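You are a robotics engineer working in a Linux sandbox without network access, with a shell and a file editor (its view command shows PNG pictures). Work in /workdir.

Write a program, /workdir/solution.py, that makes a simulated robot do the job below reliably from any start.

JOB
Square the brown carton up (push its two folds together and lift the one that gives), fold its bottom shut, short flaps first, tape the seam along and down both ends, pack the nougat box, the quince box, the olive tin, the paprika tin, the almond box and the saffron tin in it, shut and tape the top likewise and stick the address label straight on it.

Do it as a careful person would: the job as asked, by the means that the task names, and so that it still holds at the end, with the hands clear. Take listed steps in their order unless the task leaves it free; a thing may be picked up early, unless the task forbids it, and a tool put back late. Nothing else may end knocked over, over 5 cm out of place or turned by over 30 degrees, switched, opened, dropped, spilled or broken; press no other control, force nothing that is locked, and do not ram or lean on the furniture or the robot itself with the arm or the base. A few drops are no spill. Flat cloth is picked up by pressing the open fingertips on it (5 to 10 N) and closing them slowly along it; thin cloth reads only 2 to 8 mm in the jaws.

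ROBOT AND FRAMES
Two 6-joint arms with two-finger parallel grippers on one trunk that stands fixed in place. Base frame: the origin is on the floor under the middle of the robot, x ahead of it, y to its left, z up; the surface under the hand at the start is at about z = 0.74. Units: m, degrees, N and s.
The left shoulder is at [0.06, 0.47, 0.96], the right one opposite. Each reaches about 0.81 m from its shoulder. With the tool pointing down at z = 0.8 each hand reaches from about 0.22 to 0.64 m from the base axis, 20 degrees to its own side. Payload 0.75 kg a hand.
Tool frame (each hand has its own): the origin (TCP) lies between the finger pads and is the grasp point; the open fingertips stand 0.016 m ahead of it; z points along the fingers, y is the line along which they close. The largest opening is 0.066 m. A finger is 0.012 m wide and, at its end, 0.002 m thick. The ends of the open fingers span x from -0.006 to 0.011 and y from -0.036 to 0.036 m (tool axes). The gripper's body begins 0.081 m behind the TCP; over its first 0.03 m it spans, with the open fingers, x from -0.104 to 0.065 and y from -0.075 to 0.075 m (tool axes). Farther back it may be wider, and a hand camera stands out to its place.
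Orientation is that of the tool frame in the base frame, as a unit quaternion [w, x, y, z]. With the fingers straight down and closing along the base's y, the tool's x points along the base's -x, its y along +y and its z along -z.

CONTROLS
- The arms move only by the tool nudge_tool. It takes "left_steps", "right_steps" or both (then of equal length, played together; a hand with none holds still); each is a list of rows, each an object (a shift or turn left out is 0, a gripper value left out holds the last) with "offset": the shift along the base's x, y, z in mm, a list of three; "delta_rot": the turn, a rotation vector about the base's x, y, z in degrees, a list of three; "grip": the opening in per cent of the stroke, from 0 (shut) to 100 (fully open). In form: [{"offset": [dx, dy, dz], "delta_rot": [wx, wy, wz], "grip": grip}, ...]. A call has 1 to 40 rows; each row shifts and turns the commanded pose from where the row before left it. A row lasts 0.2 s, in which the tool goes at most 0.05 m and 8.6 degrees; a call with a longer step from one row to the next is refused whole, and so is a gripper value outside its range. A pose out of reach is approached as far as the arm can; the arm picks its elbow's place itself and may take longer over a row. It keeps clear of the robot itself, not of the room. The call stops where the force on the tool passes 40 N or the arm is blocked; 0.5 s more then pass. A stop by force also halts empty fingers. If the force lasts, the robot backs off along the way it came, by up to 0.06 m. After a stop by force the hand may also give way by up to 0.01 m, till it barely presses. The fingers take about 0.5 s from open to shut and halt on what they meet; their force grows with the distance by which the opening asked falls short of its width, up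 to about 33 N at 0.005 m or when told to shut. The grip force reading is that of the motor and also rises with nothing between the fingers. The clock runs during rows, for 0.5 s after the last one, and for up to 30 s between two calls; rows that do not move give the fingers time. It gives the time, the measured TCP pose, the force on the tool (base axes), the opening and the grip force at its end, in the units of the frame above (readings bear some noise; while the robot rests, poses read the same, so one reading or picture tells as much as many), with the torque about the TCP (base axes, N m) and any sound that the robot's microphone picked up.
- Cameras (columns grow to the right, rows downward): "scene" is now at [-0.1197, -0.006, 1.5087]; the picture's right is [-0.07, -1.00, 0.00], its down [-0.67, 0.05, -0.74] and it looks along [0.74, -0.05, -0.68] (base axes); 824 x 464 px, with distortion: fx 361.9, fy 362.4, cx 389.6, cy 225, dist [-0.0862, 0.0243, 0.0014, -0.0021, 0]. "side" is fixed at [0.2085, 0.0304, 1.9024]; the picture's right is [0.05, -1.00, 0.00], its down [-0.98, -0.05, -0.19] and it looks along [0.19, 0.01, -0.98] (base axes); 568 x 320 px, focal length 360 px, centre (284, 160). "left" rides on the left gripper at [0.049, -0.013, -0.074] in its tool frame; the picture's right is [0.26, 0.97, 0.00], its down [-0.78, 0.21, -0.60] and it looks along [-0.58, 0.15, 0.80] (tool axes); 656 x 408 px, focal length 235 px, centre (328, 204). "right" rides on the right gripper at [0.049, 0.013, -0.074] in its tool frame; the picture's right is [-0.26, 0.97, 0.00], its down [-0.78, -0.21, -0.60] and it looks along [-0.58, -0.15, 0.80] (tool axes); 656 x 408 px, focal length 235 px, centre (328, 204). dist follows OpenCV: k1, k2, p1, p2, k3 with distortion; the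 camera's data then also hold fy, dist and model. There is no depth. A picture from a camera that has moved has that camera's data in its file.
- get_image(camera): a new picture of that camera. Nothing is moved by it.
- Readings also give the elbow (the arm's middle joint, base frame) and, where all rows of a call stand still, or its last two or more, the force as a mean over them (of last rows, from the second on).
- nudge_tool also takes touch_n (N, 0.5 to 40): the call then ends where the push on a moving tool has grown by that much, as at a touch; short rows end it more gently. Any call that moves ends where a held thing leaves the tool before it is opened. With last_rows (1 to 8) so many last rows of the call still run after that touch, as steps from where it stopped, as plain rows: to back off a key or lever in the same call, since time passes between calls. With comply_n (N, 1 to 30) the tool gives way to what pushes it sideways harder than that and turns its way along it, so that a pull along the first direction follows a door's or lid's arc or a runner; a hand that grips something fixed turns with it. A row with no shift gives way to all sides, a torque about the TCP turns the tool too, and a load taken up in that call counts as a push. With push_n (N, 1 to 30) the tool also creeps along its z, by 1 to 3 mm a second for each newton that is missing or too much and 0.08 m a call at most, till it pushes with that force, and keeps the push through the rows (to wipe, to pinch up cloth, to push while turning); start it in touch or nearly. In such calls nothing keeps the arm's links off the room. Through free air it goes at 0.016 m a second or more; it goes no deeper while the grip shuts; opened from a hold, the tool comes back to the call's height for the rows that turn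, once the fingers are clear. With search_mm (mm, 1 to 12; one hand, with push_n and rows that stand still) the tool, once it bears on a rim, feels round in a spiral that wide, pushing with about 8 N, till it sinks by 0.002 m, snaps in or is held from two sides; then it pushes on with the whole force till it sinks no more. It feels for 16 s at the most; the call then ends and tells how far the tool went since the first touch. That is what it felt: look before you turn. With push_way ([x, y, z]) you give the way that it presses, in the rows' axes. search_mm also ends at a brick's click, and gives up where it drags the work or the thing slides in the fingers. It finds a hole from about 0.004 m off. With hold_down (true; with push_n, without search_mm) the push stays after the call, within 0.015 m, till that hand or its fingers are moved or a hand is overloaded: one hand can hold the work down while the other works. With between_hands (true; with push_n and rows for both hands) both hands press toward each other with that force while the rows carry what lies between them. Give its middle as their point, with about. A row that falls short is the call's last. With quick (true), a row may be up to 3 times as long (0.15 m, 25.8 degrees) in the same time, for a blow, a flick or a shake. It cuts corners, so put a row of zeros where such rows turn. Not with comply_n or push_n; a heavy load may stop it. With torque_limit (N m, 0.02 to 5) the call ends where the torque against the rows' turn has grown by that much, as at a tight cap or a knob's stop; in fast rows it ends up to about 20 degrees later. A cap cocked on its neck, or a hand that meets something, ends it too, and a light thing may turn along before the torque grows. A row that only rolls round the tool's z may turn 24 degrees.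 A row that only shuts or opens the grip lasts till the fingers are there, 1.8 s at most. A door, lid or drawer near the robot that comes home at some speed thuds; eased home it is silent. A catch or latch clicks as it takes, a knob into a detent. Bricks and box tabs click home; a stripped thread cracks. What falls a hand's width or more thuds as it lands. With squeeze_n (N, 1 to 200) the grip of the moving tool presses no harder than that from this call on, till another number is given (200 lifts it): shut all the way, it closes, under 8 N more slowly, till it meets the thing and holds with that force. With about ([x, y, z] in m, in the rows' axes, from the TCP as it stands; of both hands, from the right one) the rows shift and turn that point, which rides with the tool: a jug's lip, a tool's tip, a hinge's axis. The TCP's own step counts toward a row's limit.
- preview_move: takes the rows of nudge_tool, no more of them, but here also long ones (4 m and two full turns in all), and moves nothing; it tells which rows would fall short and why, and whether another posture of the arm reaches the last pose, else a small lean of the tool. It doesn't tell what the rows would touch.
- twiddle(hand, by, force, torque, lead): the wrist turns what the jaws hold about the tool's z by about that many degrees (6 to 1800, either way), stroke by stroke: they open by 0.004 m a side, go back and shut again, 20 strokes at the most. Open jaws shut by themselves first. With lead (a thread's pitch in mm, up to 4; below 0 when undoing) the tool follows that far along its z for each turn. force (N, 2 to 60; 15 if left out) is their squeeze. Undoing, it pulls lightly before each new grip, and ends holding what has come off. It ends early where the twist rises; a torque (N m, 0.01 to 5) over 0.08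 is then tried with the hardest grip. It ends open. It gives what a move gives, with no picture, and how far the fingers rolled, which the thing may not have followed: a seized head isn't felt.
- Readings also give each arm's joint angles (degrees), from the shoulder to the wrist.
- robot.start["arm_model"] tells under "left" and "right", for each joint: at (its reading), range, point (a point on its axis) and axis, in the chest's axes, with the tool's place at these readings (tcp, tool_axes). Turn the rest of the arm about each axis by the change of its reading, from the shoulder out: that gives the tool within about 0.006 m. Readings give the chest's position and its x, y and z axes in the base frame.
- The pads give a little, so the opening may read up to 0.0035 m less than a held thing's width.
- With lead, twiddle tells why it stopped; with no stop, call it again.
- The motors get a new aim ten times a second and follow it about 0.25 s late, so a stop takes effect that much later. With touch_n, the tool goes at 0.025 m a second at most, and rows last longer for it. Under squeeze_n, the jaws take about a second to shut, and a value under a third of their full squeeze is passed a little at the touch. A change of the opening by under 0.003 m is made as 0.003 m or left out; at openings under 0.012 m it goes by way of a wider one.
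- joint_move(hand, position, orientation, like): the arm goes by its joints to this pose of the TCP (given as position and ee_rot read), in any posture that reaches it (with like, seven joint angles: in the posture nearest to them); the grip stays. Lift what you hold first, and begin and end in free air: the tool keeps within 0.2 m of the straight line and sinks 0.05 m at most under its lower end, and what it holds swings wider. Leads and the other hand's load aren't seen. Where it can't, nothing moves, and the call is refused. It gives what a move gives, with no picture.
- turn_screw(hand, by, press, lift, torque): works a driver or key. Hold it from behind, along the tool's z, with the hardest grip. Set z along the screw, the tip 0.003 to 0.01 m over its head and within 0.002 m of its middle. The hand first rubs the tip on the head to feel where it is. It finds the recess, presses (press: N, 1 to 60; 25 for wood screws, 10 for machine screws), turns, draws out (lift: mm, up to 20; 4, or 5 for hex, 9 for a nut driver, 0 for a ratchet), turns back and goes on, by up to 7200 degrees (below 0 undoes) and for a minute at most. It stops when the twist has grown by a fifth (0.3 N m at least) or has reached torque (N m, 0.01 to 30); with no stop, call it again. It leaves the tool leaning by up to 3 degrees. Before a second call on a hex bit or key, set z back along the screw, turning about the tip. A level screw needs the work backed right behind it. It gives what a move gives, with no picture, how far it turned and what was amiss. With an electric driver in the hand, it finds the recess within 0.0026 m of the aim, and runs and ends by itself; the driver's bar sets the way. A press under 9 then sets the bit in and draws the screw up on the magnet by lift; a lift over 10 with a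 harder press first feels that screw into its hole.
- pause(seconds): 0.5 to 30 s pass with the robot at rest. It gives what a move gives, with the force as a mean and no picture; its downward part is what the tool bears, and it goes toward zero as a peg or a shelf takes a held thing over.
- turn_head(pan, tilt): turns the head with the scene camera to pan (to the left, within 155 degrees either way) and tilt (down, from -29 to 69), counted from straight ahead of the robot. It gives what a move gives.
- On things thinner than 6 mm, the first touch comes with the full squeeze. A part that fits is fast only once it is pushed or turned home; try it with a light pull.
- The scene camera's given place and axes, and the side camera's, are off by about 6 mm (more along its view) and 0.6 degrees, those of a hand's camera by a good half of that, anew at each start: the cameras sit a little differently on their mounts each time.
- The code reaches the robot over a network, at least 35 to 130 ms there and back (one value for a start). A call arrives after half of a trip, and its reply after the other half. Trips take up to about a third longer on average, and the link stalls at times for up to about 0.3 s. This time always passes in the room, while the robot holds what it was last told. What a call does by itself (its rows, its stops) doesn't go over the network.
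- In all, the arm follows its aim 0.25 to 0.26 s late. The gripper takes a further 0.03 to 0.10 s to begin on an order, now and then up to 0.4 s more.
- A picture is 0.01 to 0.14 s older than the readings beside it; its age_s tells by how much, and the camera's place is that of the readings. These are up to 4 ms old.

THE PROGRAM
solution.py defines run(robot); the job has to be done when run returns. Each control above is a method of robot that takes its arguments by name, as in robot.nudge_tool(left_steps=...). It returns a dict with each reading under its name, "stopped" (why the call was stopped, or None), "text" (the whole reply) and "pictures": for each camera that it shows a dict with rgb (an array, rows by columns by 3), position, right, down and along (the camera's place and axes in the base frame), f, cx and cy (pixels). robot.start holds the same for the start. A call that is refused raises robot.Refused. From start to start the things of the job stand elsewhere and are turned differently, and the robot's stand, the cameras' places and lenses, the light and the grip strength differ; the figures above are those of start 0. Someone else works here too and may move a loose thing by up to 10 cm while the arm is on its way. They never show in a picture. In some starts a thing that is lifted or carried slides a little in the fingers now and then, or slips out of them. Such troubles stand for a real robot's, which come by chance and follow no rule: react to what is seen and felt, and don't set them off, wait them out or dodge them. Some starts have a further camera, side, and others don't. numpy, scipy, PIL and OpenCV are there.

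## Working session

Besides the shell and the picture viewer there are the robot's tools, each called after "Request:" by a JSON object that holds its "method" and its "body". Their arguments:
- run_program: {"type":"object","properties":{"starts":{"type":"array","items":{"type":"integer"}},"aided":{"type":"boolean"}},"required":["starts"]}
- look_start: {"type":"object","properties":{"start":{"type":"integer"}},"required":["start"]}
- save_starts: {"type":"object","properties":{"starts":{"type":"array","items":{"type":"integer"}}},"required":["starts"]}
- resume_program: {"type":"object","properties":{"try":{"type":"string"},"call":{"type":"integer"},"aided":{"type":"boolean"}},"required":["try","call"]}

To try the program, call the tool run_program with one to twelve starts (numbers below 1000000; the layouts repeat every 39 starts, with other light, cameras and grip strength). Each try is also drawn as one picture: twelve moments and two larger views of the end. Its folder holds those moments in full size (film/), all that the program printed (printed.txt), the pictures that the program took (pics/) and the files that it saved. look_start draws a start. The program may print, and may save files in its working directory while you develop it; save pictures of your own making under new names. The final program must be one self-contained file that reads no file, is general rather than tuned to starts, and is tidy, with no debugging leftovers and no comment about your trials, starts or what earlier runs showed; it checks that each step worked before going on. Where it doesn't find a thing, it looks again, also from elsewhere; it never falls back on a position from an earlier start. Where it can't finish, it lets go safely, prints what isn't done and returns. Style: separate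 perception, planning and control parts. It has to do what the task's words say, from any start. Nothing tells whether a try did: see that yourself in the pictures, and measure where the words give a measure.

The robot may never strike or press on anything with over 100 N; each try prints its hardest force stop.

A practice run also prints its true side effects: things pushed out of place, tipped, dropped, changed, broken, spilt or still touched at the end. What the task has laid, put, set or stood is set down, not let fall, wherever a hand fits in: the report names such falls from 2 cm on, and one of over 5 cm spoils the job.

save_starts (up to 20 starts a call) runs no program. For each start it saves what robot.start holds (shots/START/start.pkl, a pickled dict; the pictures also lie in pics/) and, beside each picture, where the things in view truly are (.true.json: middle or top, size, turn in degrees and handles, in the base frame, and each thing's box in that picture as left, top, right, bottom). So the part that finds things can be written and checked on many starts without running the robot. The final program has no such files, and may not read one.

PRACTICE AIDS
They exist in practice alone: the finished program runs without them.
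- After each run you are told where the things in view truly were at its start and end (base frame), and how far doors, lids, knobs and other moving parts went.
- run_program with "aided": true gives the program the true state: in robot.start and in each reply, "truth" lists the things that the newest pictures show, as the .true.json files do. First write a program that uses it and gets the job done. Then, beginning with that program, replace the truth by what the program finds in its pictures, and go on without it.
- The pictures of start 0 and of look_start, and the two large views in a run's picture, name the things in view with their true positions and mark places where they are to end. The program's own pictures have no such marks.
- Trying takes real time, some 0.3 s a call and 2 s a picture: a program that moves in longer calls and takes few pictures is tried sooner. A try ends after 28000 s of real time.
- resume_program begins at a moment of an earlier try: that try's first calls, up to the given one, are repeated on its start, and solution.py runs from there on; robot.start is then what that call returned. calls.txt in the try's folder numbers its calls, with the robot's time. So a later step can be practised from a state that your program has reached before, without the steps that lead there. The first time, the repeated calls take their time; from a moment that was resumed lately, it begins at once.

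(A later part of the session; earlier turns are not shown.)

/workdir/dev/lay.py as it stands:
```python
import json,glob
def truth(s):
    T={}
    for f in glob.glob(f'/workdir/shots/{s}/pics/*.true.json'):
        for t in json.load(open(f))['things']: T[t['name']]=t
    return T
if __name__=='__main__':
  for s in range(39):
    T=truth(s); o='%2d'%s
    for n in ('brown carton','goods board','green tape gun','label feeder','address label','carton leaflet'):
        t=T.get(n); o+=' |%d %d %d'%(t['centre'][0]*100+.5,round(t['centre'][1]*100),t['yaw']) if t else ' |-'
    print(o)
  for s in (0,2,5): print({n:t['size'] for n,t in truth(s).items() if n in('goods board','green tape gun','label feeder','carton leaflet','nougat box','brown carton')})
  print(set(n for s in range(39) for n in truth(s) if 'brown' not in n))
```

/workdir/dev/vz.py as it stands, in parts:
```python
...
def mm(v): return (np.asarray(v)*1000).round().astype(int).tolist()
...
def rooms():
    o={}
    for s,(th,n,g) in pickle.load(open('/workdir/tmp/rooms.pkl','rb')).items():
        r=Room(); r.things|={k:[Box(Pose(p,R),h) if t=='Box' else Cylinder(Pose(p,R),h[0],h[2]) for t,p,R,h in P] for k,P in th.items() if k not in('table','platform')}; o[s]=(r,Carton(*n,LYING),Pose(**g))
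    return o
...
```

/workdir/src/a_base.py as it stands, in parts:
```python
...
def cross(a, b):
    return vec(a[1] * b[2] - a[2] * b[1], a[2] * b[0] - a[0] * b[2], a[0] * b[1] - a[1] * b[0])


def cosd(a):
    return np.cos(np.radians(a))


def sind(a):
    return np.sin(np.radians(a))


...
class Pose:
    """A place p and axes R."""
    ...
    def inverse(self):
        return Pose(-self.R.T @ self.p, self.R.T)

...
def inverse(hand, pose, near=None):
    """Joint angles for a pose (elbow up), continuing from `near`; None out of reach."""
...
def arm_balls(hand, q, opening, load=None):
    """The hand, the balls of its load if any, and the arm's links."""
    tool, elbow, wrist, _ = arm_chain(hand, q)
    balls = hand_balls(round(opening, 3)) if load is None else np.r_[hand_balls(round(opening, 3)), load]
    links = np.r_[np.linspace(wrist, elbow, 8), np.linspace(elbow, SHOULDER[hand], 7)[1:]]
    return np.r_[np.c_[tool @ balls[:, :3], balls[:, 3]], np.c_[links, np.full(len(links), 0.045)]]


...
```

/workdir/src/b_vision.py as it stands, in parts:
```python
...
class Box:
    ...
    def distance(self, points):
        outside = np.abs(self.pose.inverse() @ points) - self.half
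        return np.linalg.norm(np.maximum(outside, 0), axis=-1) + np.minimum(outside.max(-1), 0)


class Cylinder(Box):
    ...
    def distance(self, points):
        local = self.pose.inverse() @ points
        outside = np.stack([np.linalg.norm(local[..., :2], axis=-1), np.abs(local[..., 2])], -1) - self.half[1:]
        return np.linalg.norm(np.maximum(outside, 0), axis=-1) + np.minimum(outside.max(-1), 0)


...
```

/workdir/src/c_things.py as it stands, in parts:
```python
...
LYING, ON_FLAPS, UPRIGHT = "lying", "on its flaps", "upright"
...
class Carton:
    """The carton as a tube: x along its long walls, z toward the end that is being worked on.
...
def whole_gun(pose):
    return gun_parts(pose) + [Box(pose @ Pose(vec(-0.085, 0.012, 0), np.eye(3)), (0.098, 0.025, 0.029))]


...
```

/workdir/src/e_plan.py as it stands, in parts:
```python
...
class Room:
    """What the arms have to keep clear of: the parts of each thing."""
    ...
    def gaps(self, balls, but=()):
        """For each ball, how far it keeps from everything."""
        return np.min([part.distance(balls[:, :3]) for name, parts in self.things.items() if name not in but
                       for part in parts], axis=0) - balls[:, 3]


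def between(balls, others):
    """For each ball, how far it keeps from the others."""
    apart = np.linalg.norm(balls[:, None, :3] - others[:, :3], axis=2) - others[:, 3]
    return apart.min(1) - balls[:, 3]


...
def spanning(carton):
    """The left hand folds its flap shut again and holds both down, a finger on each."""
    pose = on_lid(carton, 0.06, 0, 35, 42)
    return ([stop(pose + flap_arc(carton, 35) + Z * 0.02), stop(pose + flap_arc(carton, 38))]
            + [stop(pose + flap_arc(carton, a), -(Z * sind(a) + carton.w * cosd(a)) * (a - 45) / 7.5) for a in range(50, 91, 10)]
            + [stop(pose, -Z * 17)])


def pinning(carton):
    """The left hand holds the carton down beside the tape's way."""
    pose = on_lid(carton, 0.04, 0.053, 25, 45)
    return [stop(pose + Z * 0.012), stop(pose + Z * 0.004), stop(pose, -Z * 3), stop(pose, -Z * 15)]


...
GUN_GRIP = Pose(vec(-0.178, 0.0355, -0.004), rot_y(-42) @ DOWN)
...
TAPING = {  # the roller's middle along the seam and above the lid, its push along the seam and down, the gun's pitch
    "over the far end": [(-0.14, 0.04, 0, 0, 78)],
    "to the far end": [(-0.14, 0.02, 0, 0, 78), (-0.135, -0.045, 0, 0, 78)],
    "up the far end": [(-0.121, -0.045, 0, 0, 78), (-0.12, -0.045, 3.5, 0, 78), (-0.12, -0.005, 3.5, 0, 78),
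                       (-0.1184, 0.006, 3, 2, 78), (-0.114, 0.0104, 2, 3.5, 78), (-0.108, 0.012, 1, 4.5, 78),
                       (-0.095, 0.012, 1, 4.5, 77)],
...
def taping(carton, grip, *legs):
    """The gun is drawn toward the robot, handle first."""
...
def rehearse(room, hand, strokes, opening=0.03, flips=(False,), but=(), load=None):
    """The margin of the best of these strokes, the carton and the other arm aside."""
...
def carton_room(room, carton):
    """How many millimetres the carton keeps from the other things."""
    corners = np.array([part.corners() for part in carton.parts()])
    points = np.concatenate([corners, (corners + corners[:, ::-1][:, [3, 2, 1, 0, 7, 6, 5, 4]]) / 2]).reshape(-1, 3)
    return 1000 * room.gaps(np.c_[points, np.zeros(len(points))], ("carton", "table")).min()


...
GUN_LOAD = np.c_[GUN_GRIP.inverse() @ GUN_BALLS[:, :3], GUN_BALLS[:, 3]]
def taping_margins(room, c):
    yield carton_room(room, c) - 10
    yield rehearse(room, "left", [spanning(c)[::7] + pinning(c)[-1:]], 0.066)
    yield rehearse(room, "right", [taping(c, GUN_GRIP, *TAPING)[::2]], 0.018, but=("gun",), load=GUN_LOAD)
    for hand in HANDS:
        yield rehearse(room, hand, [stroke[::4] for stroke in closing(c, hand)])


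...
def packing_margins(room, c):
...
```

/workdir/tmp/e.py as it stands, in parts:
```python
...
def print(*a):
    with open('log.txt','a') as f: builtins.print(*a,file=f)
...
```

```bash
cd /workdir && cat dev/harness.py dev/vz.py dev/dry.py; cat tmp/pl.py; ls runs | tail -20
```

```text
# ---------------------------------------------------------------- development harness
import builtins, pickle, time, glob, copy, traceback, sys, os
np.set_printoptions(precision=1, suppress=True, linewidth=200)
def log(*a):
    with open('log.txt','a') as f: builtins.print(*a,file=f)
def mm(v): return (np.asarray(v)*1000).round().astype(int).tolist()
def _panels(th,fl):
    e=vec(cosd(th),0,sind(th)); n=vec(-sind(th),0,cosd(th)); A=vec(-.105,0,.0035); B=vec(.105,0,.0035)
    W={'front':((A+B)/2-Z*.002,Z,.049),'back':((A+B)/2+e*.14+Z*.002,-Z,.049),'left':(A+e*.07+n*.002,-n,.045),'right':(B+e*.07-n*.002,n,.045)}; o={}
    for k,(c,inw,h) in W.items():
        o['brown carton' if k=='front' else f'brown carton {k} wall']=c
        for s,nm in ((-1,'bottom'),(1,'top')):
            nm=f'brown carton {k} {nm} flap'; a=fl.get(nm,0); o[nm]=c+s*Y*h+.035*(s*Y*cosd(a)+inw*sind(a))
    return o
def true_carton(T,like,off=0*Z):
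    fl={n:t['now'] for n,t in T.items() if 'flap' in n}
    ths=[t['now'] if 'back' not in n else 180-t['now'] for n,t in T.items() if n.endswith('wall')]; th=ths[0] if ths else like.corner; P=_panels(th,fl)
    ns=[n for n in P if n in T]
    if len(ns)<3: return None
    A=np.array([P[n] for n in ns]); B=np.array([T[n]['centre'] for n in ns]); R=Rotation.align_vectors(B-B.mean(0),A-A.mean(0))[0].as_matrix(); K=Pose(B.mean(0)-R@A.mean(0),R)
    m=K@(vec(0,0,.0035)+.07*vec(cosd(th),0,sind(th)))+off; yaw=atan2d(R[1,0],R[0,0])
    if abs(R[2,1])<.7: c=Carton(*m[:2],like.yaw+wrap(yaw-like.yaw),th,LYING,like.flaps*0); c.odd=abs(R[2,2])<.99; return c
    up=R[2,1]>0; end='top' if up else 'bottom'; order=('right','front','left','back') if up else ('right','back','left','front')
    c=Carton(*m[:2],yaw,180-th if up else th,UPRIGHT if up else ON_FLAPS,[fl.get(f'brown carton {k} {end} flap',np.nan) for k in order]).facing(like.yaw)
    c.seen=~np.isnan(c.flaps); c.flaps=np.where(c.seen,c.flaps,like.flaps); c.odd=abs(R[2,1])<.995 or abs(m[2]-c.middle[2])>.004; return c
def true_gun(t,off=0*Z):
    from scipy.optimize import least_squares
    c=np.array(t['centre'])+off; d=np.array(t['handles'][0])+off-c; way=unit(d*(1,1,0)); p=atan2d(d[2],norm(d[:2]))+10.7
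    nose,up=-way*cosd(p)-Z*sind(p),Z*cosd(p)-way*sind(p); R0=np.column_stack([nose,up,cross(nose,up)]) if t['tilt']>45 else rot_z(t['yaw'])
    def f(w):
        R=from_rotvec(w)@R0; return np.r_[(R@vec(-.093,-.0175,0)-d)/.0006,(np.degrees(np.arccos(np.clip(R[2,2],-1,1)))-t['tilt'])/.3,wrap(atan2d(R[1,0],R[0,0])-t['yaw'])/.3]
    R=from_rotvec(least_squares(f,np.zeros(3)+.01).x)@R0; return Pose(c-R@GUN_CENTRE,R)
def gs(g,c): d=g.p-c.top; return 'al %d sd %d up %d p %.0f roll %.0f yaw %.0f'%(*mm([-d@c.u,d@c.w,d[2]]),atan2d(-g.R[2,0],g.R[2,1]),np.degrees(np.arcsin(g.R[2,2])),np.degrees(np.arcsin(-g.R[:,2]@c.u)))
def grip_error(g,tool): e=(tool@GUN_GRIP.inverse()).inverse()@g; return 'shift %s turn %s'%(mm(e@GUN_GRIP.p-GUN_GRIP.p),to_rotvec(e.R).round())
def cs(c): return '%s %s y%.0f c%.1f %s'%(c.stance[:2],mm(c.middle[:2]),c.yaw,c.corner,c.flaps.round().astype(int).tolist() if c.stance!=LYING else '')+(' ODD' if getattr(c,'odd',0) else '')
def _flat(o):
    if isinstance(o,(Pose,Box,Carton,Arm,Room,Eyes)): return ('@',type(o).__name__,_flat(o.__dict__))
    if isinstance(o,dict): return {k:_flat(v) for k,v in o.items()}
    if isinstance(o,list): return [_flat(v) for v in o]
    return copy.deepcopy(o)
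def _unflat(o):
    if isinstance(o,tuple) and o and isinstance(o[0],str) and o[0]=='@': x=object.__new__(globals()[o[1]]); x.__dict__.update(_unflat(o[2])); return x
    if isinstance(o,dict): return {k:_unflat(v) for k,v in o.items()}
    if isinstance(o,list): return [_unflat(v) for v in o]
    return o
class Spy:
    def __init__(s,robot): s.r=robot; s.start=robot.start; s.Refused=robot.Refused; s.T={}; s.n=0; s.t=robot.start.get('time_s',0)
    def __getattr__(s,name):
        def call(**k):
            r=getattr(s.r,name)(**k); s.n+=1; s.t=r.get('time_s',s.t); s.last=r
            if name=='get_image': s.T={t['name']:t for t in r.get('truth') or []}
            odd=[k[:60] for k in r if 'reach' in k]
            if r.get('stopped') or odd or r.get('sound'): log('  !%d t%d'%(s.n,s.t),sys._getframe(1).f_code.co_name,(r.get('stopped') or '')[:110],*odd,r.get('sound') or '')
            return r
        return call
class DevJob(Job):
    def __init__(s,robot):
        if 'left_position' not in robot.start: robot.start=robot.pause(seconds=.5)
        spy=Spy(robot); s.V=[]; s.snaps={}; s.off=0*Z; s.done=0
        if RESUME:
            snap=pickle.load(open(f'/workdir/runs/{RESUME[0]}/snaps.pkl','rb'))[RESUME[1]]; s.robot=spy; s.body=Body(spy); s.__dict__.update(_unflat(snap)); spy.n=RESUME[1]
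            s.body.arms=s.arms; s.body.left,s.body.right=s.arms['left'],s.arms['right']; s.body.take(robot.start)
        else: Job.__init__(s,spy)
    def snap(s,name):
        s.snaps[s.robot.n]=_flat({k:v for k,v in s.__dict__.items() if k not in('robot','body','V','snaps')}); log('== %s call %d t%d'%(name,s.robot.n,s.robot.t))
    def look(s,name='scene'):
        v=Job.look(s,name); s.seen=s.robot.T
        s.V.append(dict(name=name,n=s.robot.n,by=[sys._getframe(i).f_code.co_name for i in range(1,5)],pic=dict(v.picture,rgb=cv2.imencode('.png',v.picture['rgb'])[1]),T=s.robot.T,off=s.off,
            **_flat(dict(pose=v.pose,balls=np.concatenate([s.balls(h) for h in HANDS]),tools={h:a.pose for h,a in s.arms.items()},carton=s.carton,gun=s.gun,label=s.label,goods=s.goods,grip=getattr(s,'grip',None)))))
        return v
    def say(s,*hs): log('  t%d'%s.robot.t,sys._getframe(2).f_code.co_name,*[f"{h[0]}:{mm(s.arms[h].pose.p)} sh{mm(s.arms[h].shortfall)} F{s.arms[h].force.round().astype(int).tolist()} w{s.arms[h].opening*1000:.1f}" for h in hs])
    def work(s,strokes,*a,**k):
        ok=Job.work(s,strokes,*a,**k)
        if VERBOSE: s.say(*strokes)
        return ok
    def hold(s,t):
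        Job.hold(s,t)
        if VERBOSE: s.say(*HANDS); s.look(); c=true_carton(s.seen,s.carton,s.off); log('  held',c and cs(c))
    def find_the_rest(s,view):
        t=[t for t in (true_carton(v['T'],s.carton) for v in s.V[-8:]) if t]; t=t and t[-1]
        if t: s.off=(s.carton.middle-t.middle)*(1,1,0); log('flat',cs(s.carton),'true',cs(t),'zero',s.eyes.zero('left'),s.eyes.zero('right'))
        Job.find_the_rest(s,view)
    def judge(s,old,what):
        t=true_carton(s.seen,s.carton,s.off) if s.seen else None; c=s.carton
        if t is None: log('  %s %d ?'%(what,s.robot.n),cs(c)); return None
        bad=norm(t.middle-c.middle)>.005 or abs(t.yaw-c.yaw)>3 or abs(t.corner-c.corner)>3.5 or np.abs(t.flaps-c.flaps).max()>12
        log('  %s %d'%(what,s.robot.n),cs(t),*(['!!VISION',cs(c)] if bad else ['d',mm((c.middle-t.middle)[:2]),'%.1f %.1f'%(c.yaw-t.yaw,c.corner-t.corner)]))
        if bad and TRUTH: s.note_carton(t); return norm(t.middle-old.middle)
    def see_carton(s,*a,**k):
        old=s.carton; t0=time.process_time()
        try: r=Job.see_carton(s,*a,**k)
        except Failure:
            if not (TRUTH and s.seen): raise
            log('  !!LOST'); r=0
        s.V[-1]['args']=(a,k); r2=s.judge(old,sys._getframe(1).f_code.co_name)
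        return r if r2 is None else r2
    def see_gun_in_hand(s):
        s.look(); t=s.seen.get('green tape gun'); log('   gun %d read'%s.robot.n,gs(s.arms['right'].pose@s.grip.inverse(),s.carton),'| true',t and gs(true_gun(t,s.off),s.carton),t and grip_error(true_gun(t,s.off),s.arms['right'].pose))
    def see_lying_carton(s): old=s.carton; Job.see_lying_carton(s); s.judge(old,'lying')
    def check(s,name,centre,yaw,period):
        t=getattr(s,'seen',{}).get(name)
        if not t: return None
        d=centre-t['centre']-s.off; a=wrap(yaw-t['yaw'],period); bad=norm(d[:2])>.007 or abs(a)>6
        if bad or VERBOSE and s.done: log('  %s %d'%(name,s.robot.n),'!!VISION' if bad else '',mm(d),round(a),'tilt',t['tilt'])
        return (np.array(t['centre'])+s.off,yaw-a) if bad and TRUTH else None
    def note_gun(s,g):
        if sys._getframe(1).f_code.co_name!='put_gun_back':
            t=s.check('green tape gun',g@vec(-.14,.052,0),yaw_of(g),360)
            if t: g=lying_gun((*t[0][:2],t[1]))
        Job.note_gun(s,g)
    def note_feeder(s,p):
        t=s.check('address label',p[0].pose.p,yaw_of(p[0].pose)-90,180); Job.note_feeder(s,feeder_parts((*t[0][:2],t[1]+90)) if t else p)
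    def note_goods(s,n,b):
        t=s.check(n,b.pose.p,yaw_of(b.pose),180); Job.note_goods(s,n,Box(Pose(t[0],rot_z(t[1])),b.half) if t else b)
def run(robot):
    job=DevJob(robot); t0=time.process_time()
    try:
        steps=job.steps()
        while job.done<min(len(steps),UNTIL):
            job.snap(steps[job.done][0]); steps[job.done][1](); job.done+=1
        job.snap('end')
    except Exception: log(traceback.format_exc(limit=-4).replace('^','').replace('~',''))
    finally:
        log('cpu %d'%(time.process_time()-t0)); pickle.dump(job.V,open('views.pkl','wb')); pickle.dump(job.snaps,open('snaps.pkl','wb'))
"""offline helpers: from vz import *"""
import sys,glob,json,pickle,time
sys.path.insert(0,'/workdir/dev')
exec(''.join(open(f).read() for f in sorted(glob.glob('/workdir/src/[a-g]*.py'))))
from lay import truth
np.set_printoptions(precision=1,suppress=True,linewidth=200)
def mm(v): return (np.asarray(v)*1000).round().astype(int).tolist()
def load(f):
    p=json.load(open(f[:-4]+'.json')); p['rgb']=cv2.imread(f)[...,::-1]; return p
def draw(view,things,box=None,k=2,size=None,reach=0,tint=None):
    im=np.uint8(np.clip(view.rgb*215*(.6+.4*view.clear[...,None]),0,255))[...,::-1]; O=[Outline(p,view) for p in things]
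    if box is None:
        uv=np.concatenate([o.uv for o in O]+[np.zeros((0,2))]); uv=uv if len(uv) else np.array([[0,0],[600,400.]]); c=(uv.min(0)+uv.max(0))/2; r=(uv.max(0)-uv.min(0))/2+8
        s=np.array(size or (2*r*k)); r=s/2*max(2*r/s); box=np.r_[c-r,c+r]
    box=np.array(box,float); k=size[0]/(box[2]-box[0]) if size else k; size=size or tuple(int(x) for x in (box[2:]-box[:2])*k)
    im=cv2.warpAffine(np.ascontiguousarray(im),np.array([[k,0,-k*box[0]],[0,k,-k*box[1]]]),size,flags=cv2.INTER_CUBIC)
    for o in O:
        for u,r in zip(o.uv,o.rim): cv2.circle(im,tuple(((u-box[:2])*k).round().astype(int).tolist()),1,(255,0,255) if r else (255,255,0),-1)
    return im
def montage(ims,cols,out='/workdir/tmp/a.png',names=()):
    for im,n in zip(ims,names): cv2.putText(im,str(n),(3,14),0,.5,(0,0,255),1)
    ims=ims+[ims[0]*0]*(-len(ims)%cols); cv2.imwrite(out,np.vstack([np.hstack(ims[i:i+cols]) for i in range(0,len(ims),cols)]))
def shot(s,cam):
    st=pickle.load(open(f'/workdir/shots/{s}/start.pkl','rb')); v=View(cam,st['pictures'][cam])
    v.hide(np.concatenate([arm_balls(h,np.delete(st[h+'_joint angles'],2),.066) for h in HANDS])); return v
def survey(run):
    V,T,ml,mr=pickle.load(open(f'/workdir/runs/{run}/views.pkl','rb')); s=int(run.split('start')[1])
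    E=Eyes(pickle.load(open(f'/workdir/shots/{s%39}/start.pkl','rb'))); E.mounts={'left':Pose(**ml),'right':Pose(**mr)}
    for v in V: v['pic']['rgb']=cv2.imdecode(v['pic']['rgb'],1)
    def mk(i): v=V[i]; return E.view(v['name'],v['pic'],v['q'],np.concatenate([arm_balls(h,v['q'][h]+E.zero(h),.066) for h in HANDS]))
    return E,V,T,mk
RUNS=['071_start%d'%s for s in (17,3,35,2,14)]
def free_sizes():
    i0=Outline.__init__
    def init(s,parts,*a,**k): i0(s,parts,*a,**k); s.h0=np.array([p.half for p in parts])+1e-9
    def misses(s,parts,pose=None):
        A,P,H=[np.array(x) for x in zip(*[(p.pose.R,p.pose.p,p.half+1e-9) for p in parts])]
        return ((s.view.project(P[s.index]+np.einsum("nij,nj->ni",A[s.index],s.local*(H/s.h0)[s.index]),pose)-s.uv)*s.normal).sum(1)-s.offset
    Outline.__init__,Outline.misses=init,misses
def rooms():
    o={}
    for s,(th,n,g) in pickle.load(open('/workdir/tmp/rooms.pkl','rb')).items():
        r=Room(); r.things|={k:[Box(Pose(p,R),h) if t=='Box' else Cylinder(Pose(p,R),h[0],h[2]) for t,p,R,h in P] for k,P in th.items() if k not in('table','platform')}; o[s]=(r,Carton(*n,LYING),Pose(**g))
    return o
exec(open('/workdir/dev/harness.py').read().split('class Spy')[0].replace("def log(","def _log("))
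def views(run):
    V=pickle.load(open(f'/workdir/runs/{run}/views.pkl','rb'))
    for v in V: v.update(_unflat({k:v[k] for k in('pose','tools','carton','gun','label','goods','grip')}))
    return V
def mkview(v):
    w=View(v['name'],dict(v['pic'],rgb=cv2.imdecode(v['pic']['rgb'],1))); w.pose=v['pose']; w.hide(v['balls']); return w
"""kinematic dry run of the whole job without vision: dry.py STARTS"""
from vz import *
import vz,traceback
from multiprocessing import Pool
class Refused(Exception): pass
class Rb:
    Refused=Refused
    def __init__(s,n):
        s.start=st=pickle.load(open(f'/workdir/shots/{n}/start.pkl','rb')); s.t=0; s.w={h:.066 for h in HANDS}; s.n=0; s.job=None; s.worst={}
        s.q={h:np.delete(st[h+'_joint angles'],2) for h in HANDS}; s.P={h:forward(h,s.q[h]) for h in HANDS}
    def reply(s):
        r={'stopped':None,'time_s':s.t}; s.n+=1
        for h,q in s.q.items():
            P=forward(h,q); r|={h+'_position':P.p,h+'_ee_rot':np.roll(Rotation.from_matrix(P.R).as_quat(),1),h+'_joint angles':np.insert(q,2,0),h+'_ft_force':[0,0,0],h+'_ft_torque':[0,0,0],h+'_gripper_width':s.w[h]}
        return r
    def nudge_tool(s,left_steps=None,right_steps=None,**k):
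        f=sys._getframe(1); names=[]
        while f: names.append(f.f_code.co_name); f=f.f_back
        step=[n for n in names if hasattr(Job,n) and not hasattr(Worker,n)][:1]+['go']*('go_to' in names)
        if left_steps and right_steps: assert len(left_steps)==len(right_steps)
        for i in range(len(left_steps or right_steps)):
            for h,rows in (('left',left_steps),('right',right_steps)):
                if not rows: continue
                r=rows[i]; d=np.array(r.get('offset',[0,0,0]))/1000; w=np.array(r.get('delta_rot',[0,0,0.])); assert norm(d)<=.05 and norm(w)<=8.6 and len(rows)<=40
                s.P[h]=Pose(s.P[h].p+d,from_rotvec(w)@s.P[h].R); q=inverse(h,s.P[h],s.q[h])
                if q is not None: s.q[h]=q
                if 'grip' in r: s.w[h]=max(r['grip']*.00066,{'take_gun':.022,'pack':s.job.wide}.get(step[0],0) if r['grip']==0 else 0)
            B={h:arm_balls(h,s.q[h]+s.job.arms[h].sag(s.q[h]),s.w[h],s.job.loads[h]) for h in HANDS}
            G={'arms':between(*B.values()).min()}
            for h,rows in (('left',left_steps),('right',right_steps)):
                if rows: G|={h[0]+'-'+n:min((p.distance(B[h][(0 if 'go' in step else 16):,:3])-B[h][(0 if 'go' in step else 16):,3]).min() for p in P) for n,P in s.job.room.things.items()}
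            for n,g in G.items():
                if g<s.worst.get((*step,n),-.004): s.worst[(*step,n)]=g
        s.t+=.6+.2*len(left_steps or right_steps); return s.reply()
    def joint_move(s,hand,position,orientation,like):
        s.q[hand]=np.delete(like,2); s.P[hand]=forward(hand,s.q[hand]); s.t+=3; return s.reply()
    def pause(s,seconds): s.t+=seconds; return s.reply()
class Dry(Job):
    wide=0
    def survey(s):
        s.room,c,g=s.given; s.note_carton(c.moved((*c.numbers[:2],c.yaw-180*(c.yaw>90)))); T=truth(s.n); t=T.get('green tape gun')
        s.note_gun(lying_gun((*t['centre'][:2],t['yaw'])) if t else g); s.gun_home=s.gun; s.grip=GUN_GRIP; s.label=s.room.things['feeder'][0]; s.goods={n:s.room.things[n][0] for n in GOODS}; s.park(*HANDS)
    def look(s,name=None): pass
    def see_carton(s,*a,**k): return 0
    def see_carton(s,flaps=None,*a,**k):
        if flaps and set(flaps)=={FAR,NEAR}: s.note_carton(s.carton.with_flaps({FAR:85,NEAR:85}))
        return 0
    see_lying_carton=see_gun=see_gun_in_hand=see_carton
    def see_goods(s,n): s.wide=2*s.goods[n].half[1]; return 0
    def see_gun_closely(s): s.look_closely('right',s.gun@GUN_BALLS[:,:3],.22)
    def see_feeder(s): s.look_closely('right',s.label.pose.p,.2)
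exec(open('/workdir/dev/dry_extra.py').read())
def one(n):
    r=Rb(n); j=r.job=Dry(r); j.n=n; j.given=rooms()[n]; t0=time.process_time(); o=''
    try:
        for name,f in j.steps(): f()
    except Failure as e: o=f'FAIL {name} {[f.name for f in traceback.extract_tb(e.__traceback__)][2:5]}: {e}'
    return '%d: t%d n%d cpu%d %s '%(n,r.t,r.n,time.process_time()-t0,o)+'; '.join(' '.join(k)+' %d'%(g*1000) for k,g in r.worst.items() if g<LIM and k not in SKIP)
LIM=-.004; SKIP=[]
if __name__=='__main__':
    A=[int(a) for a in sys.argv[1:]] or range(39)
    if len(A)>1: SKIP=list(eval(open('/workdir/tmp/skip.txt').read()))
    for o in (Pool().imap(one,A) if len(A)>1 else map(one,A)): print(o,flush=True)
from vz import *
from multiprocessing import Pool
R=rooms()
import builtins
def bp(places,cost,margins,enough=12):
    p=best_place0(places,cost,margins,enough); LAST[:]=[np.round(list(margins(p))).astype(int).tolist()]; return p
best_place0=best_place; LAST=[]
import vz; vz.best_place=bp
def one(s):
    room,c,g=R[s]; o='%2d %s'%(s,(c.numbers[:3]*(100,100,1)).round().astype(int))
    t=time.process_time(); p=squaring_place(room,c); o+=' sq %s %s %.0fs'%('-' if p is c else (p.numbers[:3]*(100,100,1)).round().astype(int),LAST[0],time.process_time()-t)
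    ly=Carton(*(p.middle+p.u*.0)[:2],p.yaw,90,LYING)
    t=time.process_time(); p=standing_place(room,ly); o+=' st %s %s %.0fs'%((p.numbers[:3]*(100,100,1)).round().astype(int),LAST[0],time.process_time()-t)
    t=time.process_time(); p=bottom_station(room); o+=' bo %s %s %.0fs'%((p.numbers[:3]*(100,100,1)).round().astype(int),LAST[0],time.process_time()-t)
    t=time.process_time(); p=top_station(room,p); o+=' to %s %s %.0fs'%((p.numbers[:3]*(100,100,1)).round().astype(int),LAST[0],time.process_time()-t)
    return o
if __name__=='__main__':
    for o in Pool().imap(one,[int(a) for a in sys.argv[1:]] or range(39)): print(o,flush=True)
062_start17
063_start17
064_start17
065_start17
066_start17
067_start17
068_start17
069_start17
070_start17
071_start14
071_start17
071_start2
071_start3
071_start35
072_start17
072_start3
073_start17
073_start3
074_start17
075_start17
```

```bash
cd /workdir && export PYTHONPATH=dev:$PYTHONPATH OMP_NUM_THREADS=1 && cat > tmp/r1.py <<'E'
from vz import *
import vz
room=Room(); room.things.pop('leaflet')
for pitch in (75,):
  T={k:[(a,b,c,d,min(p,pitch)) for a,b,c,d,p in v] for k,v in TAPING.items()}
  T["over the far end"]=[(-0.135,0.03,0,0,pitch-10)]; T["to the far end"]=[(-0.14,0.0,0,0,pitch-4),(-0.135,-0.045,0,0,pitch)]
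  vz.TAPING.update(T)
  for x in (0.355,0.385,0.415):
    for y in (-0.12,-0.09,-0.06,-0.03):
      o='p%d x%.3f y%.2f '%(pitch,x,y)
      for yaw in (-10,0,10,18,25,32):
        c=Carton(x,y,yaw,90,ON_FLAPS)
        m=np.round(list(taping_margins(room,c))).astype(int)
        o+=' | %s'%' '.join('%3d'%v for v in m[1:])
      print(o)
E
python3 tmp/r1.py
```

```text
p75 x0.355 y-0.12  |  12 -56  30  26 |   8  19  31  36 |  12 -49  22  45 |  19 -14  16  43 |  19  15  17  37 |   5  19  22  31
p75 x0.355 y-0.09  |  11 -55  35  23 |   5 -56  29  34 |   9 -56  20  43 |  16  -4  17  46 |  23   7  23  39 |  24  10  18  33
p75 x0.355 y-0.06  |  10 -53  39  21 |   3 -56  29  32 |   6 -59  19  42 |  13 -82  14  48 |  20   3  20  41 |  28  -8  26  34
p75 x0.355 y-0.03  |   8 -51  39  20 |   2 -55  29  30 |   3 -61  19  40 |  10 -84  11  47 |  17  -7  17  43 |  25 -99  23  35
p75 x0.385 y-0.12  |  15 -56  25  29 |  10 -56  31  39 |  12 -57  25  48 |  18   0  19  41 |  15  15  16  35 |  -2   2  16  28
p75 x0.385 y-0.09  |  14 -55  31  26 |   7 -57  33  36 |   8 -64  23  46 |  14  -3  17  43 |  21   4  22  37 |  20 -99  18  29
p75 x0.385 y-0.06  |  12 -53  36  24 |   5 -57  32  35 |   5 -67  22  45 |  11  -6  16  46 |  18 -99  19  38 |  26 -99  25  30
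p75 x0.385 y-0.03  |   9 -50  40  23 |   4 -55  32  33 |   2 -67  22  44 |   8 -99  15  43 |  15 -99  15  39 |  23 -99  22  28
p75 x0.415 y-0.12  |  18 -56  26  31 |  12 -58  26  41 |  13  -4  29  46 |  18  10  22  39 |   9  -9  18  32 | -99 -99  17  24
p75 x0.415 y-0.09  |  17 -55  26  29 |  10 -59  31  39 |   9 -88  27  48 |  14  -2  21  41 |  20 -99  16  33 |  15 -99  18  25
p75 x0.415 y-0.06  |  14 -53  31  27 |   8 -59  36  38 |   6 -83  26  45 |  10 -99  19  41 |  17 -99  18  35 |  24 -99  24  20
p75 x0.415 y-0.03  |  12 -50  35  26 |   7 -57  36  37 |   3 -99  25  42 |   7 -99  18  38 |  14 -99  15  31 |  21 -99  21  32
```

```bash
cd /workdir && export PYTHONPATH=dev:$PYTHONPATH OMP_NUM_THREADS=1 && cat > tmp/r1.py <<'E'
from vz import *
import vz
room=Room(); room.things.pop('leaflet')
pitch=75
T={k:[(a,b,c,d,min(p,pitch)) for a,b,c,d,p in v] for k,v in TAPING.items()}
T["over the far end"]=[(-0.135,0.03,0,0,pitch-10)]; T["to the far end"]=[(-0.14,0.0,0,0,pitch-4),(-0.135,-0.045,0,0,pitch)]
vz.TAPING.update(T)
for n in ((0.37,-0.1,25),(0.37,-0.03,32),(0.385,-0.09,0)):
    c=Carton(*n,90,ON_FLAPS); q=None; print(n)
    for leg in TAPING:
        p=taping(c,GUN_GRIP,leg)[-1][0]; q2=inverse('right',p,q)
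        if q2 is None: print(leg,None); continue
        q=q2; print('%-20s'%leg,q.round(),mm(p.p),mm(room.gaps(arm_balls('right',q,.018,GUN_LOAD)[:-12]).min()))
E
python3 tmp/r1.py; cat runs/073_start17/log.txt | tail -32
```

```text
(0.37, -0.1, 25)
over the far end     [32. 24. 60. 48. 72. 80.] [452, -58, 1115] 172
to the far end       [31. 37. 50. 48. 77. 85.] [480, -44, 1045] 97
up the far end       [32. 27. 56. 47. 79. 88.] [444, -61, 1102] 154
to the middle        [34.  6. 90. 50. 65. 75.] [365, -98, 1099] 154
past the middle      [ 38. -18. 120.  56.  50.  61.] [269, -143, 1088] 154
to the near edge     [ 46. -35. 139.  60.  38.  54.] [198, -176, 1074] 125
round the near edge  [ 55. -44. 151.  63.  27.  51.] [158, -195, 1042] 86
down the near end    [ 54. -39. 156.  86.  24.  25.] [161, -193, 1002] 67
off                  [ 52. -45. 133.  41.  44.  81.] [157, -195, 1125] 137
(0.37, -0.03, 32)
over the far end     [39. 46. 23. 45. 83. 92.] [446, 22, 1115] 172
to the far end None
up the far end None
to the middle        [40. 17. 74. 49. 69. 78.] [365, -29, 1099] 154
past the middle      [ 44.  -7. 109.  57.  51.  59.] [275, -85, 1088] 154
to the near edge     [ 49. -23. 130.  66.  39.  45.] [208, -126, 1074] 129
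round the near edge  [ 53. -30. 143.  76.  32.  33.] [171, -150, 1042] 91
down the near end    [ 53. -24. 148.  93.  31.  12.] [174, -148, 1002] 73
off                  [ 52. -33. 127.  50.  45.  68.] [171, -150, 1125] 140
(0.385, -0.09, 0)
over the far end     [33. 14. 76. 38. 50. 98.] [477, -86, 1115] 172
to the far end       [30. 24. 72. 44. 54. 96.] [508, -86, 1045] 97
up the far end       [ 32.  16.  74.  40.  57. 103.] [468, -86, 1102] 154
to the middle        [ 41.   0.  97.  37.  42. 102.] [381, -86, 1099] 154
past the middle      [ 59. -15. 117.   9.  21. 127.] [275, -86, 1088] 154
to the near edge     [ 79. -20. 128. -57.  22. 193.] [197, -86, 1074] 130
round the near edge  [ 92. -18. 134. -81.  32. 221.] [152, -86, 1042] 88
down the near end    [ 91. -13. 138. -97.  31. 239.] [156, -86, 1002] 70
off                  [ 89. -23. 120. -47.  37. 187.] [152, -86, 1125] 138
  held on [391, 0] y-90 c87.2 [133, 0, 135, 0]
  t300 fold_short_flaps l:[395, 90, 941] sh[-2, 1, -5] F[4, -5, 1] w29.6 r:[394, -95, 937] sh[-2, 2, -1] F[2, 4, 0] w30.4
  fold_short_flaps 136 on [392, 0] y-90 c87.3 [83, 2, 82, -3] d [0, -1] -0.9 -0.2
  line_up 138 on [392, 0] y90 c87.3 [82, 0, 83, 0] d [0, -1] -0.9 -0.2
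  t319 shift_to l:[337, 33, 966] sh[-2, 0, 0] F[-3, 5, 0] w2.3
  shift_to 145 on [376, -26] y34 c87.3 [82, -2, 83, 0] d [0, -1] -0.7 0.7
  line_up 148 on [376, -26] y34 c87.3 [82, 0, 83, 0] d [-1, -1] -0.6 0.8
  t342 shut_long_flaps l:[359, -4, 928] sh[0, 0, 1] F[-3, 4, 7] w0.0 r:[403, -63, 929] sh[-13, 10, 0] F[4, -3, 10] w0.0
  <lambda> 154 on [378, -31] y33 c89.7 [90, 44, 90, 90] d [-1, -2] -1.5 1.4
  t350 shut_long_flaps l:[323, -63, 927] sh[0, 0, 2] F[0, 0, 21] w65.8
  shut_long_flaps 158 on [377, -30] y33 c89.7 [90, 90, 90, 90] d [-1, 0] -0.4 0.4
== taping the bottom call 158 t353
  t370 take_gun r:[386, -285, 864] sh[-1, 2, 1] F[0, 0, -6] w21.8
  t389 tape r:[358, -45, 1089] sh[-9, 2, 0] F[12, 9, 4] w23.4
  pin 183 on [375, -30] y32 c89.7 [90, 90, 90, 90] d [1, 0] -0.7 0.1
  t394 pin l:[312, -3, 927] sh[-1, 0, 1] F[-1, 0, 20] w12.0
  t400 tape r:[181, -144, 1059] sh[2, 1, 4] F[4, 2, 0] w23.1
  t402 tape r:[168, -150, 1045] sh[0, -2, -13] F[0, -1, 6] w23.1
  t404 tape r:[177, -147, 1016] sh[-7, -4, -24] F[-2, 0, 10] w25.5
  t407 tape r:[175, -148, 1127] sh[0, 0, -2] F[-2, -2, -6] w22.4
  t423 put_gun_back r:[383, -284, 763] sh[3, 1, 2] F[-1, -1, -2] w22.1
  green tape gun 203  [-3, -1, 0] 0 tilt 0
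  tape 205 on [375, -29] y32 c89.7 [90, 69, 90, 90] d [-4, -1] -0.9 2.1
Traceback (most recent call last):
  File "solution.py", line 2389, in run
    job.snap(steps[job.done][0]); steps[job.done][1](); job.done+=1
                                  
  File "solution.py", line 2159, in tape
    raise Failure("the tape does not hold the flaps")
<run_path>.Failure: the tape does not hold the flaps

cpu 11
```

```bash
cd /workdir && export PYTHONPATH=dev:$PYTHONPATH OMP_NUM_THREADS=1 && cat > tmp/r1.py <<'E'
from vz import *
import vz
room=Room(); room.things.pop('leaflet')
T0=dict(TAPING)
def setp(pitch):
  T={k:[(a,b,c,d,min(p,pitch)) for a,b,c,d,p in v] for k,v in T0.items()}
  T["over the far end"]=[(-0.135,0.03,0,0,pitch-12)]; T["to the far end"]=[(-0.135,0.0,0,0,pitch-6),(-0.13,-0.04,0,0,pitch)]
  T["up the far end"]=[(a,b,c,d,min(p,pitch-np.interp(b,(-.04,0.012),(0,10)))) for a,b,c,d,p in T["up the far end"]]
  T["to the middle"]=[(-0.03,0.012,1,4.5,56)]; T["past the middle"]=[(0.04,0.012,1,4.5,50)]
  vz.TAPING.update(T)
for x in (0.34,0.355,0.37,0.385):
    for y in (-0.06,-0.03,0):
      o='x%.3f y%.2f '%(x,y)
      for yaw in (18,22,26,32):
        c=Carton(x,y,yaw,90,UPRIGHT); o+=' |'
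        for p in (70,75):
            setp(p); o+=' %3d'%rehearse(room, "right", [taping(c, GUN_GRIP, *TAPING)], 0.018, load=GUN_LOAD)
        m=np.round(list(packing_margins(room,c))).astype(int); m[2]=99
        o+=' o%3d(%2d)'%(m.min(),m.argmin())
      print(o)
R=rooms(); o=[]
for s,(r,c,g) in R.items():
    ys=[y for y in np.arange(-.15,.1,.01) if min(carton_room(r,Carton(.36,y,25,90,ON_FLAPS)),carton_room(r,Carton(.36,y,25,90,UPRIGHT,(0,-73,0,-73))))>15]
    o.append('%d:%s'%(s,ys and '%d..%d'%(round(ys[0]*100),round(ys[-1]*100))))
print(*o)
E
python3 tmp/r1.py
```

```text
x0.340 y-0.06  | -56 -56 o -1( 5) | -26 -26 o -1(11) | -46 -46 o -1(11) |   3   3 o  2(11)
x0.340 y-0.03  | -53 -53 o -1(11) | -26 -26 o -1(11) | -45 -45 o -1(11) |   3   3 o  2(11)
x0.340 y0.00  | -11 -11 o -1(11) | -27 -27 o -1(11) | -44 -44 o -1(11) |   3  -1 o  2(11)
x0.355 y-0.06  | -41 -41 o -4( 5) | -34 -34 o -2( 9) |   6   6 o -1( 9) |  15  15 o -1( 9)
x0.355 y-0.03  | -41 -41 o -1(11) | -30 -30 o  0(11) | -54 -54 o  3(11) |  17   6 o 11( 6)
x0.355 y0.00  | -42 -42 o -1(11) | -25 -25 o  0(11) | -54 -54 o  3(11) |  12 -99 o  8( 6)
x0.370 y-0.06  | -25 -25 o-99( 9) | -46 -46 o-99( 9) |   9   9 o-99( 9) |  17  11 o-15( 9)
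x0.370 y-0.03  | -28 -28 o  0( 5) | -44 -44 o  3( 3) |   7   7 o  7( 3) |  17  -6 o 11( 6)
x0.370 y0.00  | -31 -31 o  2( 1) | -40 -40 o  3( 3) |   5 -11 o  6( 3) |   4 -99 o  9( 6)
x0.385 y-0.06  | -32 -32 o-99( 9) | -54 -54 o-99( 9) |  13  13 o-99( 9) |  19   1 o-99( 9)
x0.385 y-0.03  | -25 -25 o -4( 5) | -53 -53 o -1( 5) |  10   0 o  6( 3) |  10 -99 o  8( 9)
x0.385 y0.00  | -19 -19 o  1( 1) | -51 -51 o  4( 3) |   8 -99 o  5( 3) | -12 -99 o 10( 6)
0:-13..9 1:-15..9 2:-15..0 3:-15..9 4:-15..-3 5:-15..5 6:-15..5 7:-15..9 8:-15..9 9:-15..9 10:-15..2 11:-15..9 12:-15..9 13:-15..7 14:-15..9 15:-5..9 16:-10..9 17:-14..9 18:-15..6 19:-15..9 20:-15..9 21:-15..9 22:-15..9 23:-13..9 24:-15..9 25:-15..9 26:-15..4 27:-15..9 28:-15..7 29:-14..9 30:-15..9 31:-15..9 32:-15..9 33:-15..8 34:-15..9 35:0..9 36:-15..-3 37:-15..9 38:-15..9
```

```bash
cd /workdir && export PYTHONPATH=dev:$PYTHONPATH OMP_NUM_THREADS=1 && cat > tmp/r2.py <<'E'
from vz import *
c=Carton(0.365,-0.035,32,90,ON_FLAPS)
def gun_at(along,above,pitch):
    way=-c.u; nose, up = -way * cosd(pitch) - Z * sind(pitch), Z * cosd(pitch) - way * sind(pitch)
    return Pose(c.top + way * along + Z * above, np.column_stack([nose, up, cross(nose, up)]))
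L={'span':arm_balls('left',inverse('left',spanning(c)[-1][0]),.066),'pin':arm_balls('left',inverse('left',pinning(c)[-1][0]),.012)}
for along in (-0.12,-0.095,-0.06,-0.03,0,0.04,0.09,0.12):
    o='%5.2f'%along
    for p in (42,50,56,62,68):
        g=gun_at(along,0.012,p); P=whole_gun(g); q=inverse('right',g@GUN_GRIP); o+=' | p%d'%p
        for k,B in L.items(): o+=' %4d'%(1000*min((x.distance(B[:,:3])-B[:,3]).min() for x in P))
        o+=' %4d'%(1000*min(between(B,arm_balls('right',q,.02)).min() for B in L.values())) if q is not None else ' none'
    print(o)
E
python3 tmp/r2.py; cat tmp/exp1.py | head -60; cat tmp/gh.py
```

```text
-0.12 | p42   17   24   10 | p50   29   29   33 | p56   43   40   46 | p62   60   54   62 | p68   79   71   81
-0.10 | p42   -1   15   -6 | p50    4   15   15 | p56   18   23   34 | p62   36   35   53 | p68   55   50   69
-0.06 | p42  -27   12  -30 | p50  -27   12   -9 | p56  -15   12    8 | p62    3   16   27 | p68   22   26   45
-0.03 | p42  -33   13  -26 | p50  -46   12  -27 | p56  -40   12  -11 | p62  -22   12    5 | p68   -5   13   22
 0.00 | p42  -44   16   -7 | p50  -34   14  -13 | p56  -48   12  -18 | p62  -48   12  -11 | p68  -32   12    1
 0.04 | p42  -45   11   19 | p50  -45   11   13 | p56  -44   11    4 | p62  -44   11    0 | p68  -43   11   -4
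 0.09 | p42  -43   18   44 | p50  -40   16   43 | p56  -44   15   45 | p62  -45   13   32 | p68  -45   12   19
 0.12 | p42  -27   31   66 | p50  -30   29   61 | p56  -33   22   54 | p62  -38   18   50 | p68  -44   16   43
def _exp(s):
    arm=s.arms['right']
    def tg():
        s.look(); t=s.seen.get('green tape gun')
        if not t: s.look('right'); t=s.seen.get('green tape gun')
        return true_gun(t,s.off)
    def ge(tag): g=tg(); log(tag,grip_error(g,arm.pose),'w%.1f'%(arm.opening*1000)); return g
    st=s.line_up(lambda:{'right':[fetching_gun(s.gun,GUN_GRIP)]},lambda:0,{'right':.036},{'right':(False,True)},('gun',))
    s.follow(st,1,2); s.body.settle('right'); s.follow(st,2,3,step=.012); s.body.settle('right'); ge('open'); log(arm.q)
    s.body.grip('right',0,squeeze_n=200); ge('shut'); s.work(st,3,5,step=.02); ge('lift2'); s.work(st,5,step=.02); ge('lift10'); s.hold(3); ge('wait')
    s.loads['right']=GUN_LOAD; del s.room.things['gun']
    c=s.carton; R=frame(leaning(-Y,25),y=Y); P=at_edge(c.middle+vec(-.06,.14,.004),R,TIP_MIDDLE)
    s.approach('left',[[stop(P+Z*.05)]],0); s.work({'left':[stop(P+Z*.005),stop(P,-Z*14)]})
    u=heading(25); w=cross(Z,u); top=TABLE+.0125
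    def G(p,pitch,roll=0,yaw=0):
        nose,up=u*cosd(pitch)-Z*sind(pitch),Z*cosd(pitch)+u*sind(pitch); return Pose(p,rot_z(yaw)@rot(u,-roll)@np.column_stack([nose,up,cross(nose,up)]))
    tests=[(70,0,0,4,0),(70,0,0,2,0),(70,0,0,.5,0),(70,5,0,3,0),(70,-5,0,3,0),(70,10,0,3,0),(70,-10,0,3,0),(84,0,0,3,0),(40,0,0,3,0),(70,0,12,3,0),(70,0,0,3,.012),(70,0,0,3,.025)]
    first=True
    for i,(pitch,roll,yaw,f,hop) in enumerate(tests):
        p=vec(c.middle[0]+.105-.075*(i%3),c.middle[1]+.085-.066*(i//3),top+.012)
        g0=G(p,pitch,roll,yaw)
        try:
            if first: s.approach('right',[[gun_stop(g0+Z*.08,s.grip)]],but=('left',)); ge('there'); first=False
            s.follow({'right':[gun_stop(g0+Z*.03,s.grip),gun_stop(g0+Z*.012,s.grip)]},step=.02); s.body.settle('right')
            g=tg(); s.grip=g.inverse()@arm.pose
            s.work({'right':[gun_stop(g0,s.grip),gun_stop(g0,s.grip,-Z*f),gun_stop(g0-u*.02,s.grip,-Z*f-u)]})
            g=tg(); log(i,(pitch,roll,yaw,f,hop),'h %.1f p %.0f roll %.1f'%((g.p[2]-top)*1000,atan2d(-g.R[2,0],g.R[2,1]),np.degrees(np.arcsin(g.R[2,2]))),mm(g.p[:2]),'F',arm.force,grip_error(g,arm.pose))
            if hop: s.work({'right':[gun_stop(g0-u*.022+Z*hop,s.grip)]}); g=tg(); log('  hop',mm(g.p[2]-top-.012)); s.work({'right':[gun_stop(g0-u*.035,s.grip),gun_stop(g0-u*.035,s.grip,-Z*f)]})
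            s.work({'right':[gun_stop(g0-u*.05,s.grip,-Z*f-u),gun_stop(g0-u*.05+Z*.005,s.grip),gun_stop(g0-u*.05+Z*.07,s.grip)]},step=.012)
        except Failure as e: log(i,e)
    s.follow({'left':[stop(P+Z*.05)]}); s.look_closely('left',c.middle,.3); s.park(*HANDS); s.look()
DevJob.steps=lambda s:[None,('exp',lambda:_exp(s))]
from vz import *
def bare(v):
    w=View(v['name'],dict(v['pic'],rgb=cv2.imdecode(v['pic']['rgb'],1))); w.pose=v['pose']; b=v['balls']; n=(len(b)-len(GUN_LOAD))//2
    k=n-14; w.hide(b[:n]); return w
def held(*runs):
    n0=2*len(arm_balls('left',PARK['left'],.02))
    for run in runs:
        for v in views(run):
            if v['name']=='scene' and len(v['balls'])>n0 and 'green tape gun' in v['T']: v['run']=run; v['g']=true_gun(v['T']['green tape gun'],v['off']); yield v
```

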